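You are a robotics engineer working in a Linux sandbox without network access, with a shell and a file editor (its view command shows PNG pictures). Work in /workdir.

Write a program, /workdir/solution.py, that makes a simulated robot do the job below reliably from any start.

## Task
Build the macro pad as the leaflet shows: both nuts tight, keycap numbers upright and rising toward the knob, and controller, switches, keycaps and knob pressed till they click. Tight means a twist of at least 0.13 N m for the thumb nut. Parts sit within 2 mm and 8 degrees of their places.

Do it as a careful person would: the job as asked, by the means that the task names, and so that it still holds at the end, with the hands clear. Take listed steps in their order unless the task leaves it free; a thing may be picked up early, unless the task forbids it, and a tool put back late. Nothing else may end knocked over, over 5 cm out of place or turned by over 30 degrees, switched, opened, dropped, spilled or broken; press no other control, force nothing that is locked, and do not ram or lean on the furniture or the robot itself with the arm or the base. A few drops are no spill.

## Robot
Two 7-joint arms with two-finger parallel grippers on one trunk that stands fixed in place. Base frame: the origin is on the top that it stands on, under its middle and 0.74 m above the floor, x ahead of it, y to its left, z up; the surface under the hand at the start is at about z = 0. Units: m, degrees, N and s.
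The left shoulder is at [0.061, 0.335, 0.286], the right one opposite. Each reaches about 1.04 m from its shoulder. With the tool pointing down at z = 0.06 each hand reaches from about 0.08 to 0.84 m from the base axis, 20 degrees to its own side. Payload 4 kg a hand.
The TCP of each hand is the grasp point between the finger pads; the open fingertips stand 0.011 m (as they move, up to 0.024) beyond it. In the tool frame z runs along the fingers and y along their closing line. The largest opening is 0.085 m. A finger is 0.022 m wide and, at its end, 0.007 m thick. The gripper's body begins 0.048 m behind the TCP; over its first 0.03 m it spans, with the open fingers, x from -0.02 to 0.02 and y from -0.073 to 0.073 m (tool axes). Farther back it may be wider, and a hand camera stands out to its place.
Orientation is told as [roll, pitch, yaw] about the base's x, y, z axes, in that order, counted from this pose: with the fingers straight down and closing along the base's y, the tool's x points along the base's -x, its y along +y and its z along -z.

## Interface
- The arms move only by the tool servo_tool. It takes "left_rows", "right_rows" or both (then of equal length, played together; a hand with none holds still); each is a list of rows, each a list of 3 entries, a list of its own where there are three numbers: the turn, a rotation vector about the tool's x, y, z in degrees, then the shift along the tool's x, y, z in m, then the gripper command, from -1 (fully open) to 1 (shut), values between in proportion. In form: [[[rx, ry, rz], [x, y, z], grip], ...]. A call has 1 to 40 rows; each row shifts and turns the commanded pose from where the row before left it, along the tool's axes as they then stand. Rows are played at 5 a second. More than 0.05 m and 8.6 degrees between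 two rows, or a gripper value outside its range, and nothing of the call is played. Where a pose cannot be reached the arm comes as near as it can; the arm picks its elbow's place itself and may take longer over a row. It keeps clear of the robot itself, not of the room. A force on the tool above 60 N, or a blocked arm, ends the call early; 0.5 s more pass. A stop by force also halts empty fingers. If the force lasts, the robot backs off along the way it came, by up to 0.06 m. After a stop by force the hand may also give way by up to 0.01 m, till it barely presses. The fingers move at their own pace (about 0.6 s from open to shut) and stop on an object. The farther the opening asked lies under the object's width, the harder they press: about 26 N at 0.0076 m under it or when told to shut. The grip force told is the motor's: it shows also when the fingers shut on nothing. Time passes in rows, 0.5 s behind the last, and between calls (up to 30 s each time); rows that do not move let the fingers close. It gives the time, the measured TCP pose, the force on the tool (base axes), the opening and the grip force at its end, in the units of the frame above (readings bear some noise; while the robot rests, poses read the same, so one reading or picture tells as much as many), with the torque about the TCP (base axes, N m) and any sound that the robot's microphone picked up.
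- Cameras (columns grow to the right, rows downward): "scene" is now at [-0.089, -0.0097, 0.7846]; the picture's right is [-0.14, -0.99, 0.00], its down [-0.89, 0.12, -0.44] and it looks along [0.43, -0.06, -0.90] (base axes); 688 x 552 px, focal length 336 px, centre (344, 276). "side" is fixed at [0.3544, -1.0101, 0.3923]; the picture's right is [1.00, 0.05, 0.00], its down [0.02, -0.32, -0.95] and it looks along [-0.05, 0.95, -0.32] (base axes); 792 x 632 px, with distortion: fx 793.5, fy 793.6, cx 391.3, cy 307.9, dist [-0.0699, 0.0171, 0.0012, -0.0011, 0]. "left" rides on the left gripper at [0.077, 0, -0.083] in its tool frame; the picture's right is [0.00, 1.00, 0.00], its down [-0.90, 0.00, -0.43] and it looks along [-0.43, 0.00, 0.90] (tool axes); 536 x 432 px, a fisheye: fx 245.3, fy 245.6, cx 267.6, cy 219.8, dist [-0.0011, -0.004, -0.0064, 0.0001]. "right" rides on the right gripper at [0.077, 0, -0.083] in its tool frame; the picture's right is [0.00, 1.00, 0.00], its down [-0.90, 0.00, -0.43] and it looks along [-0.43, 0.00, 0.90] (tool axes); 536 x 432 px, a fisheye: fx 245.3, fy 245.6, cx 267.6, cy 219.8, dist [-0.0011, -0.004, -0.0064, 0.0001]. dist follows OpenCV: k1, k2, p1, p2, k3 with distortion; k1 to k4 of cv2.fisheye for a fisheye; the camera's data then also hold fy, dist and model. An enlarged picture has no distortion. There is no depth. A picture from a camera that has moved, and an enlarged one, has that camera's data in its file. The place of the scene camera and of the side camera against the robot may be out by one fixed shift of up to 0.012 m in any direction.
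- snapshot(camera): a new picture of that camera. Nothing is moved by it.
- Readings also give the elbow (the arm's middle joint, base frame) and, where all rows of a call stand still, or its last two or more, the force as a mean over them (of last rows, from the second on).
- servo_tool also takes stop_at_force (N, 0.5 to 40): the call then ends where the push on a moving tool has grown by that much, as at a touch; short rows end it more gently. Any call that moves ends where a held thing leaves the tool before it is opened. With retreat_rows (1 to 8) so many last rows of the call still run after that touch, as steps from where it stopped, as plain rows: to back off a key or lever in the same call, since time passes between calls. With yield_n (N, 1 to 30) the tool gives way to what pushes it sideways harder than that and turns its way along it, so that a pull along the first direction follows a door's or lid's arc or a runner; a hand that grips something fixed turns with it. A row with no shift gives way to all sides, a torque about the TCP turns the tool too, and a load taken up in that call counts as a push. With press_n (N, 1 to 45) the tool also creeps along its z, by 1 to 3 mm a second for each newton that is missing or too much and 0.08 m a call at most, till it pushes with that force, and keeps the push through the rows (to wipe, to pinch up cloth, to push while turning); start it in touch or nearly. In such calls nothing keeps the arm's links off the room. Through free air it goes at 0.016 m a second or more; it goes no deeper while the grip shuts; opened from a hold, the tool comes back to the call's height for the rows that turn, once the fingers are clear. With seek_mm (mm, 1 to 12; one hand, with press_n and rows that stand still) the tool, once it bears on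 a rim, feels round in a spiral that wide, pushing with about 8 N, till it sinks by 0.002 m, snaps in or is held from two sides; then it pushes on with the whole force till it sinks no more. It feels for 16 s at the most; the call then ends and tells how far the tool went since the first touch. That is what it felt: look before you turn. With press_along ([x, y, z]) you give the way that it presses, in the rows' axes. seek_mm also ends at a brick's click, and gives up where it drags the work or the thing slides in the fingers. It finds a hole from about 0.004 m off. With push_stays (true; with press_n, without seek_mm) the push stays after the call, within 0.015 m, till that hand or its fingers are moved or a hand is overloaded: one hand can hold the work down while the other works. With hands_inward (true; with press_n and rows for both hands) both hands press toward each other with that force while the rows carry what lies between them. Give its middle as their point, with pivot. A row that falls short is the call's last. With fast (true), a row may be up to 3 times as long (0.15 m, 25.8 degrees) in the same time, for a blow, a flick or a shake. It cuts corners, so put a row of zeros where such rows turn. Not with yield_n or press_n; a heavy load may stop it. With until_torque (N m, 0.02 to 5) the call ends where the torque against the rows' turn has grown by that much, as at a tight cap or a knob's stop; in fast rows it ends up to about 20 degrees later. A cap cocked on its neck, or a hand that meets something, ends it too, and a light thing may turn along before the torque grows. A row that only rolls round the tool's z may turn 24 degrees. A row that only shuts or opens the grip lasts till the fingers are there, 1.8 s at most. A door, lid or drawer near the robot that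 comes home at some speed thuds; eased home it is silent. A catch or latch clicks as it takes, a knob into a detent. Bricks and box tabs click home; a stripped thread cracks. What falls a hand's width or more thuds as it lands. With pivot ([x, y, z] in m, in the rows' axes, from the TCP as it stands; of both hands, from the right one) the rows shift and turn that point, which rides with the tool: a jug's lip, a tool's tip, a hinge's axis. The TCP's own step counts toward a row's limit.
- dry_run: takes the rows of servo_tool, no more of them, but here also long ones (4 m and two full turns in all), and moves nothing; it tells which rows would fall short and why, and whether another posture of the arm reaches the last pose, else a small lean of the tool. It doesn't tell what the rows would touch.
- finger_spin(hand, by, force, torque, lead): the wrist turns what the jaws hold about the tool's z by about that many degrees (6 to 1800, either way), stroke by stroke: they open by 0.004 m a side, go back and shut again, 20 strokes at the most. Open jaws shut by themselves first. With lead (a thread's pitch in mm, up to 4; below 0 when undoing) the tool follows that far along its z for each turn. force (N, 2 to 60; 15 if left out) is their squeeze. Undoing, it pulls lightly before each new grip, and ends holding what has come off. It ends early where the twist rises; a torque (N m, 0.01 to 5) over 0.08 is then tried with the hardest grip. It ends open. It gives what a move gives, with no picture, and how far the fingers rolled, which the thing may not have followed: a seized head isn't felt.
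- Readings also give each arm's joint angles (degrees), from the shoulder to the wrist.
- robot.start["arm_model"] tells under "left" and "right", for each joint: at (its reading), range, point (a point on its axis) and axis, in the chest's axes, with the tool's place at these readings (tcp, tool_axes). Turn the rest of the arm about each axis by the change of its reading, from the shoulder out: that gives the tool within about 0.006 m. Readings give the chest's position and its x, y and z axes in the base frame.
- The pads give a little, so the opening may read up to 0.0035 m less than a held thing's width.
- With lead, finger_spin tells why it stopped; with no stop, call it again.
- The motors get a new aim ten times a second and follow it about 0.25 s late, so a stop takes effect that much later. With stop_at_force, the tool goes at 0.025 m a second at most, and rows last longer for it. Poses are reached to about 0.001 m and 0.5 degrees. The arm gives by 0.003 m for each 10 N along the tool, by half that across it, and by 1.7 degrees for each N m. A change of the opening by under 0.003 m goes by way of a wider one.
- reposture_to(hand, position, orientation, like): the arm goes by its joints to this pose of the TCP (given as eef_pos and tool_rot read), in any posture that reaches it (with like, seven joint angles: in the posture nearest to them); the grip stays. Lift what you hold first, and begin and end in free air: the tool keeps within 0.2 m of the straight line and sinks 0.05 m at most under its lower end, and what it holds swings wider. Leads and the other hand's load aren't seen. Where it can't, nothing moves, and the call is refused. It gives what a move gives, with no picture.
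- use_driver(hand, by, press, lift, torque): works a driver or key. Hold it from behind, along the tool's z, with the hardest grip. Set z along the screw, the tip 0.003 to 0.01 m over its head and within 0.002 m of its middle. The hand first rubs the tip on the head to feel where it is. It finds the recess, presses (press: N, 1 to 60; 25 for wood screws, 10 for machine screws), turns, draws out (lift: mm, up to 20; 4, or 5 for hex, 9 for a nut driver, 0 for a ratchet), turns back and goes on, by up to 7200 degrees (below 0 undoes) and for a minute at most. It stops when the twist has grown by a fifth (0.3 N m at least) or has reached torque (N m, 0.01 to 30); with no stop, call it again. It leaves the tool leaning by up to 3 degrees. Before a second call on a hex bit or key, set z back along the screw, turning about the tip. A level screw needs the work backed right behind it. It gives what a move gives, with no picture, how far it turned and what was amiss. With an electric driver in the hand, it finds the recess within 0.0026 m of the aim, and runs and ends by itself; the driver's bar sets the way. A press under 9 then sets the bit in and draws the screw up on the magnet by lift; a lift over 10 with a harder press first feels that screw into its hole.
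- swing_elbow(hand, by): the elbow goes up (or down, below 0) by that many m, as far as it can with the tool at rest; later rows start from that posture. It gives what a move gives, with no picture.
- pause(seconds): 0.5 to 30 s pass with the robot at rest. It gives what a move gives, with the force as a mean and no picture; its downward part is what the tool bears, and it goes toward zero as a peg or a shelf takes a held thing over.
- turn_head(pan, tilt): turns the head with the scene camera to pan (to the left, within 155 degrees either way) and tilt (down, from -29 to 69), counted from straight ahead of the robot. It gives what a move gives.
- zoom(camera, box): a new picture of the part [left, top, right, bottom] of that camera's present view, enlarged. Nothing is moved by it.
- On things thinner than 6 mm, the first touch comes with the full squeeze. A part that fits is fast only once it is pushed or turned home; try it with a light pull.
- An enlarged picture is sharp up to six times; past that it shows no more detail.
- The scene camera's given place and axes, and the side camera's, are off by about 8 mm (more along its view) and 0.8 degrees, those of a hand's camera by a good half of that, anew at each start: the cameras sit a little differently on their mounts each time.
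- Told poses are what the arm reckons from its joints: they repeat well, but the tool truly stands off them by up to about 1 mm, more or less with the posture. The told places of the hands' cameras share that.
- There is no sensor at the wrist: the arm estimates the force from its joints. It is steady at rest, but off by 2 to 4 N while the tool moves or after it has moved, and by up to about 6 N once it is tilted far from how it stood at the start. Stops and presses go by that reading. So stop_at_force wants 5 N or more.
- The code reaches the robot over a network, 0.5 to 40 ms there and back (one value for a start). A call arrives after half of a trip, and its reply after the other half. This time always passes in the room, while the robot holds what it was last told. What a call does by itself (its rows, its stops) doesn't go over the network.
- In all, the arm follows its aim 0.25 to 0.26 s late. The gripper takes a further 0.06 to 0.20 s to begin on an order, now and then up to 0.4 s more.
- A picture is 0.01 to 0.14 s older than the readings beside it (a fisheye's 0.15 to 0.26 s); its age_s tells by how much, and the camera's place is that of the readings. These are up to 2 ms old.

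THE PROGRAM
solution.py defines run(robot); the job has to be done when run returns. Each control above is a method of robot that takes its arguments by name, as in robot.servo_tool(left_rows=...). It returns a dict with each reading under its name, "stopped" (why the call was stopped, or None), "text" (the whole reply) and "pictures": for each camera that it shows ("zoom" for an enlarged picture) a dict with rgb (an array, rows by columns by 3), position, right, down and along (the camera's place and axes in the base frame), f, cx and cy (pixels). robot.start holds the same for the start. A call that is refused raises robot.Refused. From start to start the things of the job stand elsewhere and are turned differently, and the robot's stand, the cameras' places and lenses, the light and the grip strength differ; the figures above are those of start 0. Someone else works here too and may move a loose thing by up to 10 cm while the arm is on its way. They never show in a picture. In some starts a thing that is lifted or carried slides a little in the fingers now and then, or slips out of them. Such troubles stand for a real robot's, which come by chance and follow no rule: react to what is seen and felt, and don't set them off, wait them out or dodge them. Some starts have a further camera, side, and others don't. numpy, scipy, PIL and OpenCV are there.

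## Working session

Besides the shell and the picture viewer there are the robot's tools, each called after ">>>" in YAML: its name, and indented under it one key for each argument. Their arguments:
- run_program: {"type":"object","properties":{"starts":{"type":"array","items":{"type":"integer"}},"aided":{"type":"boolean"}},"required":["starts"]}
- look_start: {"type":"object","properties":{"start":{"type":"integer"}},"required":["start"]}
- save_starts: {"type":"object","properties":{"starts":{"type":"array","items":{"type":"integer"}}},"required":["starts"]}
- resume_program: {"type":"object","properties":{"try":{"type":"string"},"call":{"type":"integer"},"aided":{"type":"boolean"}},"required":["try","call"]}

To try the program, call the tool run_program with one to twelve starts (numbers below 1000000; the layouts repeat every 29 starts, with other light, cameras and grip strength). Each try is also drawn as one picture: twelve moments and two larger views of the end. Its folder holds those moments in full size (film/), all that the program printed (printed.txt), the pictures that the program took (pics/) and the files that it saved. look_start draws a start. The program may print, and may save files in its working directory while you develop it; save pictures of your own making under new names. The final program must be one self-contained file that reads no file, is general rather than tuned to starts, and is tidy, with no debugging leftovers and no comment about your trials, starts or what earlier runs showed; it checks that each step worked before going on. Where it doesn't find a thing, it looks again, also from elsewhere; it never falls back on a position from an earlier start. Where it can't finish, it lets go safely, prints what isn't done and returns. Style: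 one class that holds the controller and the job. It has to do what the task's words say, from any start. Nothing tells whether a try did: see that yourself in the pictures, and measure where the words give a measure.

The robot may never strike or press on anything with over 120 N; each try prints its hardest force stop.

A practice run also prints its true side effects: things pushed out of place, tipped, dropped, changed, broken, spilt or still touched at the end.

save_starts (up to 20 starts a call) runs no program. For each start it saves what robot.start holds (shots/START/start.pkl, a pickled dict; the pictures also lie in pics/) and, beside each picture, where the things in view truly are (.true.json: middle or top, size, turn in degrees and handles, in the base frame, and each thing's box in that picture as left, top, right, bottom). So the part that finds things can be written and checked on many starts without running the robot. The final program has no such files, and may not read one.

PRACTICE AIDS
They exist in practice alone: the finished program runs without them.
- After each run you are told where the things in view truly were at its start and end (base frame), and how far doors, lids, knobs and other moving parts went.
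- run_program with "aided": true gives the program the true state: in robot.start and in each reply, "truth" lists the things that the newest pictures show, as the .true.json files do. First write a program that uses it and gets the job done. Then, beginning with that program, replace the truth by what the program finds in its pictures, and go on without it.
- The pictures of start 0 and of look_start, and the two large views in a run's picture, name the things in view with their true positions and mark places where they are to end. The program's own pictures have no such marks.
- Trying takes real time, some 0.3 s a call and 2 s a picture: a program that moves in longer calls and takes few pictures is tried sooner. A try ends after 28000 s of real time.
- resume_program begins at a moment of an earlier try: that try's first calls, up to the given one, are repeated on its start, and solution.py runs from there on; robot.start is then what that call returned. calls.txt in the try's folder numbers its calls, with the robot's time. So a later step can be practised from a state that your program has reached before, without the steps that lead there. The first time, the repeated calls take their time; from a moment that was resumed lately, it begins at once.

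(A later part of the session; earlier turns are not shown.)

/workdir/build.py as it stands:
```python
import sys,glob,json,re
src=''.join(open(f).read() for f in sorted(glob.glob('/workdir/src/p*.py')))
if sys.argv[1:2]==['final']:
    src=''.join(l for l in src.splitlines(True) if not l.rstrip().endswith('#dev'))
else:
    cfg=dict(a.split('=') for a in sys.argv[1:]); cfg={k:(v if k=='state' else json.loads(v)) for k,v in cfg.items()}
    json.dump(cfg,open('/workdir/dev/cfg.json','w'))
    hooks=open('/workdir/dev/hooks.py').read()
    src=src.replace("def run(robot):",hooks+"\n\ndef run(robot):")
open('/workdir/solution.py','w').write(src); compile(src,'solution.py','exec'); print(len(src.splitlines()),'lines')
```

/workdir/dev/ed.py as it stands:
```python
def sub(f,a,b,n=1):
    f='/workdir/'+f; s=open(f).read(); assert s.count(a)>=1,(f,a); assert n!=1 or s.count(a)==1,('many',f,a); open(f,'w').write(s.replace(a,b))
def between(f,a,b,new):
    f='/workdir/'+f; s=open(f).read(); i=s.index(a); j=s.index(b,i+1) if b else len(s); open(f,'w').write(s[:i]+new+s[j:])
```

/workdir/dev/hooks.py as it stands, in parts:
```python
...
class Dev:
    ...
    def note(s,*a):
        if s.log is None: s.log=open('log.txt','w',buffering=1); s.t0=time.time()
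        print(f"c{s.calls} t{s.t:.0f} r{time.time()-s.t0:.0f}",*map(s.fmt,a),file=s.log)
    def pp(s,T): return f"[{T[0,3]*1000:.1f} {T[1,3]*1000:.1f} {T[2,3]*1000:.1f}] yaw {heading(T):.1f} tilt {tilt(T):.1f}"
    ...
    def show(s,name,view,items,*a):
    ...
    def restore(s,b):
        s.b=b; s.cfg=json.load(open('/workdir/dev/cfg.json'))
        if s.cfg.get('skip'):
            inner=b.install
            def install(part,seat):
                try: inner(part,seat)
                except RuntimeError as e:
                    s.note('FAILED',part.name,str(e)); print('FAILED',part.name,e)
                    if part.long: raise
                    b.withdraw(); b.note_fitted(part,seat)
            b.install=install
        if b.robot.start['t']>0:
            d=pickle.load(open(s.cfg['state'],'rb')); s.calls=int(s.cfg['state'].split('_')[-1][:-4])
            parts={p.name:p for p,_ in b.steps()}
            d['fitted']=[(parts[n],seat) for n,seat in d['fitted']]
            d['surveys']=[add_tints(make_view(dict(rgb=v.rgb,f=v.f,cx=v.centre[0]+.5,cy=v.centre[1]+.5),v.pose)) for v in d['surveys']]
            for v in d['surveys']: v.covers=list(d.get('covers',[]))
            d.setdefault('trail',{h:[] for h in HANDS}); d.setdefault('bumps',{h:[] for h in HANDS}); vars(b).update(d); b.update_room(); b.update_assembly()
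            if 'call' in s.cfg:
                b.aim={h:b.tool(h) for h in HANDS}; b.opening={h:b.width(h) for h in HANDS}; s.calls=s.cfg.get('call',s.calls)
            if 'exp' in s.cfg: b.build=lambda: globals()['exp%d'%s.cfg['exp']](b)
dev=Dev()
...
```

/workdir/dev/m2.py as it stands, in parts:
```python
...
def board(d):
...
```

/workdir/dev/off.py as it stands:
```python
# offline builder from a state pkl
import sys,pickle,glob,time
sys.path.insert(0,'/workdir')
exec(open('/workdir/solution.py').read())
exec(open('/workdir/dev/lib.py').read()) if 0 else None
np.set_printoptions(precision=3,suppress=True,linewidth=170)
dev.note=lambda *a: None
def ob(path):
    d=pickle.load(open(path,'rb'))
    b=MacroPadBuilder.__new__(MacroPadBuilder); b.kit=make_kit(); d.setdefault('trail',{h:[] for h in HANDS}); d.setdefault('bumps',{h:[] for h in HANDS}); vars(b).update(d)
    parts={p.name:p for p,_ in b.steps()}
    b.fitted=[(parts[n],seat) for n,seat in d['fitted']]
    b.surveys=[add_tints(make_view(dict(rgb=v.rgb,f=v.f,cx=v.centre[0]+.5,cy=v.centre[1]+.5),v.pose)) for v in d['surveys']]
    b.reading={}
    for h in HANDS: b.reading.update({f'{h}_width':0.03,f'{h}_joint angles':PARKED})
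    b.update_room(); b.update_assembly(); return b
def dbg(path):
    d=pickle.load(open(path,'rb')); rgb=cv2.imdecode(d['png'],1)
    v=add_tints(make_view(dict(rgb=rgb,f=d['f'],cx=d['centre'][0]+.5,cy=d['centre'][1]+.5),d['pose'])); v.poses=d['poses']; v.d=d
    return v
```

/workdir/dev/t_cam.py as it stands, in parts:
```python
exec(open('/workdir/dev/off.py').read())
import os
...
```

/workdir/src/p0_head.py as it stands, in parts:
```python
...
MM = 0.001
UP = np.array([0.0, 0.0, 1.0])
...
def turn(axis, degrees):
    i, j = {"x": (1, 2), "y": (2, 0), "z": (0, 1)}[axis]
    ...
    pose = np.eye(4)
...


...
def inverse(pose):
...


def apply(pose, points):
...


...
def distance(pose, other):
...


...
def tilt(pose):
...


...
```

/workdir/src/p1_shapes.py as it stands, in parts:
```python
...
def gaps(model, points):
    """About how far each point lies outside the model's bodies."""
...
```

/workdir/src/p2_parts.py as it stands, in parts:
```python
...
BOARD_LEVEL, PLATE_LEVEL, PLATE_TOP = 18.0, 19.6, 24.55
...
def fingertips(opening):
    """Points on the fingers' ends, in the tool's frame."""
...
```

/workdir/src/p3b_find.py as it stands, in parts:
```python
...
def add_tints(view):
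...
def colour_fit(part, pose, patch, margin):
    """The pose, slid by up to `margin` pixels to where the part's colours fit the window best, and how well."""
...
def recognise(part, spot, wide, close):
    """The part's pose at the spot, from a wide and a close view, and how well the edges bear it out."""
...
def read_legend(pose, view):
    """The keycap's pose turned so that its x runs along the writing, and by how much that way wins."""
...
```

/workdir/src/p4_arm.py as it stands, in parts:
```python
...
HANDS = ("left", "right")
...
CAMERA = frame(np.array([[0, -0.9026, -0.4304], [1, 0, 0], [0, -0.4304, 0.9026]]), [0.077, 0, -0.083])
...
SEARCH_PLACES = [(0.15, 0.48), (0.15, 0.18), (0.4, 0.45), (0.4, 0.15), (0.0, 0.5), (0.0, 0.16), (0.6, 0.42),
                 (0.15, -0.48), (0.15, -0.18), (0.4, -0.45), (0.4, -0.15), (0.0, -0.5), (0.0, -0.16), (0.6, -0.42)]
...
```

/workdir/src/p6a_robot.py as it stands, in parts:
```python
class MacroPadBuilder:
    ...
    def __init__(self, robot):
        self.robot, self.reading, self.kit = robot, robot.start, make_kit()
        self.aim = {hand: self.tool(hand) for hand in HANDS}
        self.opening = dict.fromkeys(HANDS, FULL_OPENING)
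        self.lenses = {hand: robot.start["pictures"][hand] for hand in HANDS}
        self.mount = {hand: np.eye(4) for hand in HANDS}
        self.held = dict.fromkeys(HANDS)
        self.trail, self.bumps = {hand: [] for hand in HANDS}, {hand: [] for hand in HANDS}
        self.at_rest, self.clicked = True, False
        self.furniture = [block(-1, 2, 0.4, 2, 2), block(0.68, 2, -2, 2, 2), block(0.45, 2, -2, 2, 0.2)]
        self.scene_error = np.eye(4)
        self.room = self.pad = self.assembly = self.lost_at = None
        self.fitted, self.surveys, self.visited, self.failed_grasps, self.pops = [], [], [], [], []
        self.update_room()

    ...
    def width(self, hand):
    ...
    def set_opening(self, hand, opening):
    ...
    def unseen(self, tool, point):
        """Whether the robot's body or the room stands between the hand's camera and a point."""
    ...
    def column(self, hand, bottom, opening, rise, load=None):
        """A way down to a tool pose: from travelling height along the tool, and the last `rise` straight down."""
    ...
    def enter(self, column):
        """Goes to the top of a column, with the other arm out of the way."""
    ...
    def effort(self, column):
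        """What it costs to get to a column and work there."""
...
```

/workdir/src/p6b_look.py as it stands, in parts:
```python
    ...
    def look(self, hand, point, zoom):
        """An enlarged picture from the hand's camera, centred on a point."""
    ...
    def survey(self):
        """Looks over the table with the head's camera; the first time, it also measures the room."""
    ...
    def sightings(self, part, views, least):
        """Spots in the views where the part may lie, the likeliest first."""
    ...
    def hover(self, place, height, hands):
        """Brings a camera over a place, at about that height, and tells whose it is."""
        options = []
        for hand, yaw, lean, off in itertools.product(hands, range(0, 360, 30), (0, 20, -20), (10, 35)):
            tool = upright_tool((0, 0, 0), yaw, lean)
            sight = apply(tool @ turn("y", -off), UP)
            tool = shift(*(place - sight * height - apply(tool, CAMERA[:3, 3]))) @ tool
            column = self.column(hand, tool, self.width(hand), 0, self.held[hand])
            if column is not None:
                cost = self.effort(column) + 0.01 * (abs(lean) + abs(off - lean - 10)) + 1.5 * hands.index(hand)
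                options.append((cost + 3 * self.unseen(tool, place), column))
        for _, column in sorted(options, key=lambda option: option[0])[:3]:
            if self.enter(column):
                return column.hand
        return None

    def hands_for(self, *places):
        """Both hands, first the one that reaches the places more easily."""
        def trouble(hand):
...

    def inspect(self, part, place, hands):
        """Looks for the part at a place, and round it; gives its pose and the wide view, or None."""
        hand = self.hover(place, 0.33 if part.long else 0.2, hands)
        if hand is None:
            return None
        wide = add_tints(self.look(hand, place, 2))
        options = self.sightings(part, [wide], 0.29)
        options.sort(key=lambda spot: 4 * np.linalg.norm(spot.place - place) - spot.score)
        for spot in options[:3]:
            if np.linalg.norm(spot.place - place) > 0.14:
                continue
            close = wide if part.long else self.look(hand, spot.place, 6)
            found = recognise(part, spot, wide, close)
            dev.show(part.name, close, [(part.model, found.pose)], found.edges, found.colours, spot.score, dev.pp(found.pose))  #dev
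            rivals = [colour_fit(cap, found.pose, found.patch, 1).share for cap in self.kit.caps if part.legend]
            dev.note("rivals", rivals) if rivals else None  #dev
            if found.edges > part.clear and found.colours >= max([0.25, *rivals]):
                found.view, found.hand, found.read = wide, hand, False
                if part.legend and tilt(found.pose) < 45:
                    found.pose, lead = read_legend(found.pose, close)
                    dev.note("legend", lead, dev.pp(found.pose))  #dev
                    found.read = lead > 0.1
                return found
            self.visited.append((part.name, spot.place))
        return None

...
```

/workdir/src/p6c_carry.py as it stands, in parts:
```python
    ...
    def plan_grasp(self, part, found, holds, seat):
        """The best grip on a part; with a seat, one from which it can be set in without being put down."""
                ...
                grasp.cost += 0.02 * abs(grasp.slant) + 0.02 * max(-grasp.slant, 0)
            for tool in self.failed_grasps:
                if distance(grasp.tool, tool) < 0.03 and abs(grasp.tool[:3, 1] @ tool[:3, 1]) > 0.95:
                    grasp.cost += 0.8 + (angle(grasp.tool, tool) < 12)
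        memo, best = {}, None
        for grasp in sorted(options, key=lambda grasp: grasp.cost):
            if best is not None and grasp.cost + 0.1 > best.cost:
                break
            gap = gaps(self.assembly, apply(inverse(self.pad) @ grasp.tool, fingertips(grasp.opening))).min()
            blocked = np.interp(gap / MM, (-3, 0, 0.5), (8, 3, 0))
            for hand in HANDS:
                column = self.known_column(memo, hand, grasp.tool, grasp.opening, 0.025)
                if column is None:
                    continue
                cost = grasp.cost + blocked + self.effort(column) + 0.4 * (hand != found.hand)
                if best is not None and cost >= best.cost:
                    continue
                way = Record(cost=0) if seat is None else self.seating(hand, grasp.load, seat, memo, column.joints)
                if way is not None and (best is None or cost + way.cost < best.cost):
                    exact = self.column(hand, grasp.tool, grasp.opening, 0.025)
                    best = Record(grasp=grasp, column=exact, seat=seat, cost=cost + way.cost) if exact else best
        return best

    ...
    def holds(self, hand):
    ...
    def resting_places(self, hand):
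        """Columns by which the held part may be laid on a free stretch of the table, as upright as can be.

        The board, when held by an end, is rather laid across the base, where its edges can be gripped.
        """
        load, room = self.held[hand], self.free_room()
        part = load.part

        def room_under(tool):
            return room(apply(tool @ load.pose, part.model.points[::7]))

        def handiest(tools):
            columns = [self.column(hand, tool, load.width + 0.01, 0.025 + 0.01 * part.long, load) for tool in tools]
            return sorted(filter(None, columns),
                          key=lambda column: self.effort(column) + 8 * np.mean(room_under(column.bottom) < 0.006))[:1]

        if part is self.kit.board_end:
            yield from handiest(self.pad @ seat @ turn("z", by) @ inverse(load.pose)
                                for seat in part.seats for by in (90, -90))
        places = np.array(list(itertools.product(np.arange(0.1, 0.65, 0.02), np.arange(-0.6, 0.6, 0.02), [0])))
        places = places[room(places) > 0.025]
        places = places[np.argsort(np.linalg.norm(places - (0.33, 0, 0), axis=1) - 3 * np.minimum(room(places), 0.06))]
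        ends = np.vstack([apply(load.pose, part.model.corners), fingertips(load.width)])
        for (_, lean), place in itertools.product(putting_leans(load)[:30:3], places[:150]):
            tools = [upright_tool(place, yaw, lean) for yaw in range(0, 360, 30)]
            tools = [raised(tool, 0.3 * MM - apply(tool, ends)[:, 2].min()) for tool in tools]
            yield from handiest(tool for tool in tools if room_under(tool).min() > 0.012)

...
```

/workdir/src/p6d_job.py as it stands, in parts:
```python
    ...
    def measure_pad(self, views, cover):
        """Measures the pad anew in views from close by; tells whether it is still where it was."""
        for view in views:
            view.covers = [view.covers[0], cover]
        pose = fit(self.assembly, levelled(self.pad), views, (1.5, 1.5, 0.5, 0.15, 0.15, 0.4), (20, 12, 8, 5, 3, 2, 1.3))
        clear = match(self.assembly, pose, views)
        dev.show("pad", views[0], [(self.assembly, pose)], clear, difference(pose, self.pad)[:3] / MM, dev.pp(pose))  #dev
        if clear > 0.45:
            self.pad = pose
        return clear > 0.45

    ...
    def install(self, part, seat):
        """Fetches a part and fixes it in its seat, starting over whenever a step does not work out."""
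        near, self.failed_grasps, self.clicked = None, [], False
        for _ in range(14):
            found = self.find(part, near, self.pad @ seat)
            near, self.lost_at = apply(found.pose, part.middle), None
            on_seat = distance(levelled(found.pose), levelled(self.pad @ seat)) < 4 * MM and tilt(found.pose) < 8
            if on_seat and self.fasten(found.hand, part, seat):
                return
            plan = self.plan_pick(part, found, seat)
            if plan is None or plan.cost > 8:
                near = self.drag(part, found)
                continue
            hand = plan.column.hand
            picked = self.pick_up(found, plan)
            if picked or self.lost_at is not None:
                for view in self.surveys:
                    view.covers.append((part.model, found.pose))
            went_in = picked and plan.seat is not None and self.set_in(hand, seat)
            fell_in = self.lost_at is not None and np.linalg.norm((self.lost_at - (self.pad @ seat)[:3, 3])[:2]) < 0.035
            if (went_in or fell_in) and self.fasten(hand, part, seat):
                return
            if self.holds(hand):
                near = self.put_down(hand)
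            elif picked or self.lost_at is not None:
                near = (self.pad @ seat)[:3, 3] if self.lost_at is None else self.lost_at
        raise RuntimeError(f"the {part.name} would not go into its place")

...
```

```bash
cd /workdir; python3 - <<'E'
exec(open('/workdir/dev/ed.py').read())
# --- looking from elsewhere, open fingers, thresholds
sub('src/p6a_robot.py','''        self.fitted, self.surveys, self.visited, self.failed_grasps, self.pops = [], [], [], [], []
''','''        self.fitted, self.surveys, self.pops = [], [], []
        self.visited, self.failed_views, self.failed_grasps = [], [], []
''')
sub('src/p6b_look.py','''                options.append((cost + 3 * self.unseen(tool, place), column))
''','''                cost += sum(distance(tool @ CAMERA, camera) < 0.06 for camera in self.failed_views)
                options.append((cost + 3 * self.unseen(tool, place), column))
''')
sub('src/p6b_look.py','''            if self.enter(column):
                return column.hand
        return None
''','''            if self.enter(column):
                if self.width(column.hand) < 0.045:
                    self.set_opening(column.hand, 0.05)
                return column.hand
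        return None
''')
sub('src/p6b_look.py','''            column = self.column(hand, tool, self.width(hand), 0, self.held[hand])
''','''            column = self.column(hand, tool, max(self.width(hand), 0.05), 0)
''')
between('src/p6b_look.py','    def inspect(self',None,'''    def inspect(self, part, place, hands, least):
        """Looks for the part at a place, and round it; gives its pose and the wide view, or None."""
        hand = self.hover(place, 0.33 if part.long else 0.2, hands)
        if hand is None:
            return None
        wide = add_tints(self.look(hand, place, 2))
        options = self.sightings(part, [wide], least)
        options.sort(key=lambda spot: 4 * np.linalg.norm(spot.place - place) - spot.score)
        for spot in options[:3]:
            if np.linalg.norm(spot.place - place) > 0.14:
                continue
            close = wide if part.long else self.look(hand, spot.place, 6)
            found = recognise(part, spot, wide, close)
            dev.show(part.name, close, [(part.model, found.pose)], found.edges, found.colours, spot.score, dev.pp(found.pose))  #dev
            rivals = [colour_fit(cap, found.pose, found.patch, 1).share for cap in self.kit.caps if part.legend]
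            dev.note("rivals", rivals) if rivals else None  #dev
            spare = found.edges - part.clear
            if spare > 0 and found.colours >= max([0.12, 0.28 - 0.7 * spare, *rivals]):
                found.view, found.hand, found.read = wide, hand, False
                if part.legend and tilt(found.pose) < 45:
                    found.pose, lead = read_legend(found.pose, close)
                    dev.note("legend", lead, dev.pp(found.pose))  #dev
                    found.read = lead > 0.1
                return found
            self.visited.append((part.name, spot.place))
        self.failed_views.append(wide.pose)
        return None

    def find(self, part, near=None, seat=None):
        """Finds the part: near where it last was, where the pictures show its colour, then from place to place.

        A second round goes over the same ground from other sides, and heeds fainter patches of colour.
        """
        def try_at(place):
            hands = self.hands_for(place, place if seat is None else seat[:3, 3])
            found = self.inspect(part, place, hands, least - 0.06)
            self.visited += [] if found else [(part.name, place)]
            return found

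        def try_sightings(most, view=None):
            views = [view] if view else self.surveys[:1] if part.long else self.surveys[1:]
            for _ in range(most):
                options = self.sightings(part, views, least - 0.07 * bool(view))
                found = options and try_at(options[0].place)
                if found or not options:
                    return found
            return None

        def try_from(place):
            hand = self.hover(place, 0.34, self.hands_for(place))
            if hand is None:
                return None
            view = add_tints(self.look(hand, place, 2))
            self.failed_views.append(view.pose)
            return try_sightings(2, view)

        least, self.failed_views = 0.35, []
        fresh = len(self.visited) if near is None else None
        found = near is not None and try_at(np.r_[near[:2], 0.01]) or try_sightings(3)
        for least in (0.35, 0.24):
            if not found:
                self.survey()
                self.visited, fresh = [] if fresh is None else self.visited[fresh:], None
                found = try_sightings(4) or near is not None and try_at(np.r_[near[:2], 0.01])
            for x, y in SEARCH_PLACES:
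                found = found or try_from(np.array([x, y, 0.01]))
        if not found:
            raise RuntimeError(f"the {part.name} is nowhere to be seen")
        return found
''')
# --- blocked grasps, dragging
sub('src/p6c_carry.py','''            gap = gaps(self.assembly, apply(inverse(self.pad) @ grasp.tool, fingertips(grasp.opening))).min()
            blocked = np.interp(gap / MM, (-3, 0, 0.5), (8, 3, 0))
''','''            tips = apply(inverse(self.pad) @ grasp.tool, fingertips(grasp.opening))
            passing = np.maximum(tips, (-1, -1, (BOARD_LEVEL + 0.8) * MM))
            gap = min(gaps(self.assembly, tips).min(), 4 * gaps(self.assembly, passing).min())
            blocked = np.interp(gap / MM, (-3, 0, 0.5), (8, 3, 0))
''')
sub('src/p6c_carry.py','''                    best = Record(grasp=grasp, column=exact, seat=seat, cost=cost + way.cost) if exact else best
''','''                    if exact is not None:
                        best = Record(grasp=grasp, column=exact, seat=seat, cost=cost + way.cost, blocked=blocked > 5)
''')
sub('src/p6d_job.py','if plan is None or plan.cost > 8:','if plan is None or plan.blocked or len(self.failed_grasps) > 2:')
sub('src/p6d_job.py','''            if picked or self.lost_at is not None:
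                for view in self.surveys:''','''            self.failed_grasps = [] if picked else self.failed_grasps
            if picked or self.lost_at is not None:
                for view in self.surveys:''')
# --- laying the board across the base
between('src/p6c_carry.py','        def handiest(tools):','        places = np.array(list(','''        def ranked(tools, sequel=lambda pose: 0):
            columns = [self.column(hand, tool, load.width + 0.01, 0.025 + 0.01 * part.long, load) for tool in tools]
            return sorted(filter(None, columns), key=lambda column: self.effort(column) + sequel(column.bottom @ load.pose)
                          + 8 * np.mean(room_under(column.bottom) < 0.006))

        def cost_to_seat(pose):
            laid = Record(pose=pose, edges=1, view=self.surveys[0], hand=hand)
            plan = self.plan_grasp(self.kit.board, laid, square_holds, self.kit.board.seats[0])
            return 20 if plan is None else plan.cost

        if part is self.kit.board_end:
            yield from ranked([self.pad @ seat @ turn("z", by) @ inverse(load.pose)
                               for seat in part.seats for by in (90, -90)], cost_to_seat)[:2]
''')
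sub('src/p6c_carry.py','yield from handiest(tool for tool in tools if room_under(tool).min() > 0.012)','yield from ranked(tool for tool in tools if room_under(tool).min() > 0.012)[:1]')
sub('src/p6d_job.py','''        if clear > 0.45:
            self.pad = pose
        return clear > 0.45''','''        if clear > 0.43:
            self.pad = pose
        return clear > 0.43''')
sub('dev/hooks.py',"d.setdefault('trail',{h:[] for h in HANDS});","d.setdefault('failed_views',[]); d.setdefault('trail',{h:[] for h in HANDS});")
sub('dev/off.py',"d.setdefault('trail',{h:[] for h in HANDS});","d.setdefault('failed_views',[]); d.setdefault('trail',{h:[] for h in HANDS});")
E
python3 build.py; grep -n "self.hover" src/*
```

```text
1969 lines
src/p6b_look.py:113:        hand = self.hover(place, 0.33 if part.long else 0.2, hands)
src/p6b_look.py:160:            hand = self.hover(place, 0.34, self.hands_for(place))
src/p6d_job.py:271:                hand = self.hover(apply(self.pad, seat[:3, 3]), 0.17, [hand, other_hand(hand)]) or hand
```

```bash
cd /workdir; python3 - <<'E'
exec(open('/workdir/dev/ed.py').read())
sub('src/p6b_look.py','''                if self.width(column.hand) < 0.045:
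''','''                if self.width(column.hand) < 0.045 and not self.holds(column.hand):
''')
sub('src/p6b_look.py','''            column = self.column(hand, tool, max(self.width(hand), 0.05), 0)
''','''            column = self.column(hand, tool, max(self.width(hand), 0.05), 0, self.held[hand])
''')
sub('src/p6c_carry.py','''            passing = np.maximum(tips, (-1, -1, (BOARD_LEVEL + 0.8) * MM))
            gap = min(gaps(self.assembly, tips).min(), 4 * gaps(self.assembly, passing).min())
            blocked = np.interp(gap / MM, (-3, 0, 0.5), (8, 3, 0))
''','''            passing = tips[tips[:, 2] < BOARD_LEVEL * MM] * (1, 1, 0) + UP * (BOARD_LEVEL + 0.8) * MM
            blocked = max(np.interp(gaps(self.assembly, points).min(initial=1) / MM, (deep, 0, 0.5), (8, 3, 0))
                          for points, deep in ((tips, -3), (passing, -0.7)))
''')
E
python3 build.py 'drop=[0,1,2,4,6,12,15,17]' seed=1 skip=true
```

```text
1969 lines
```

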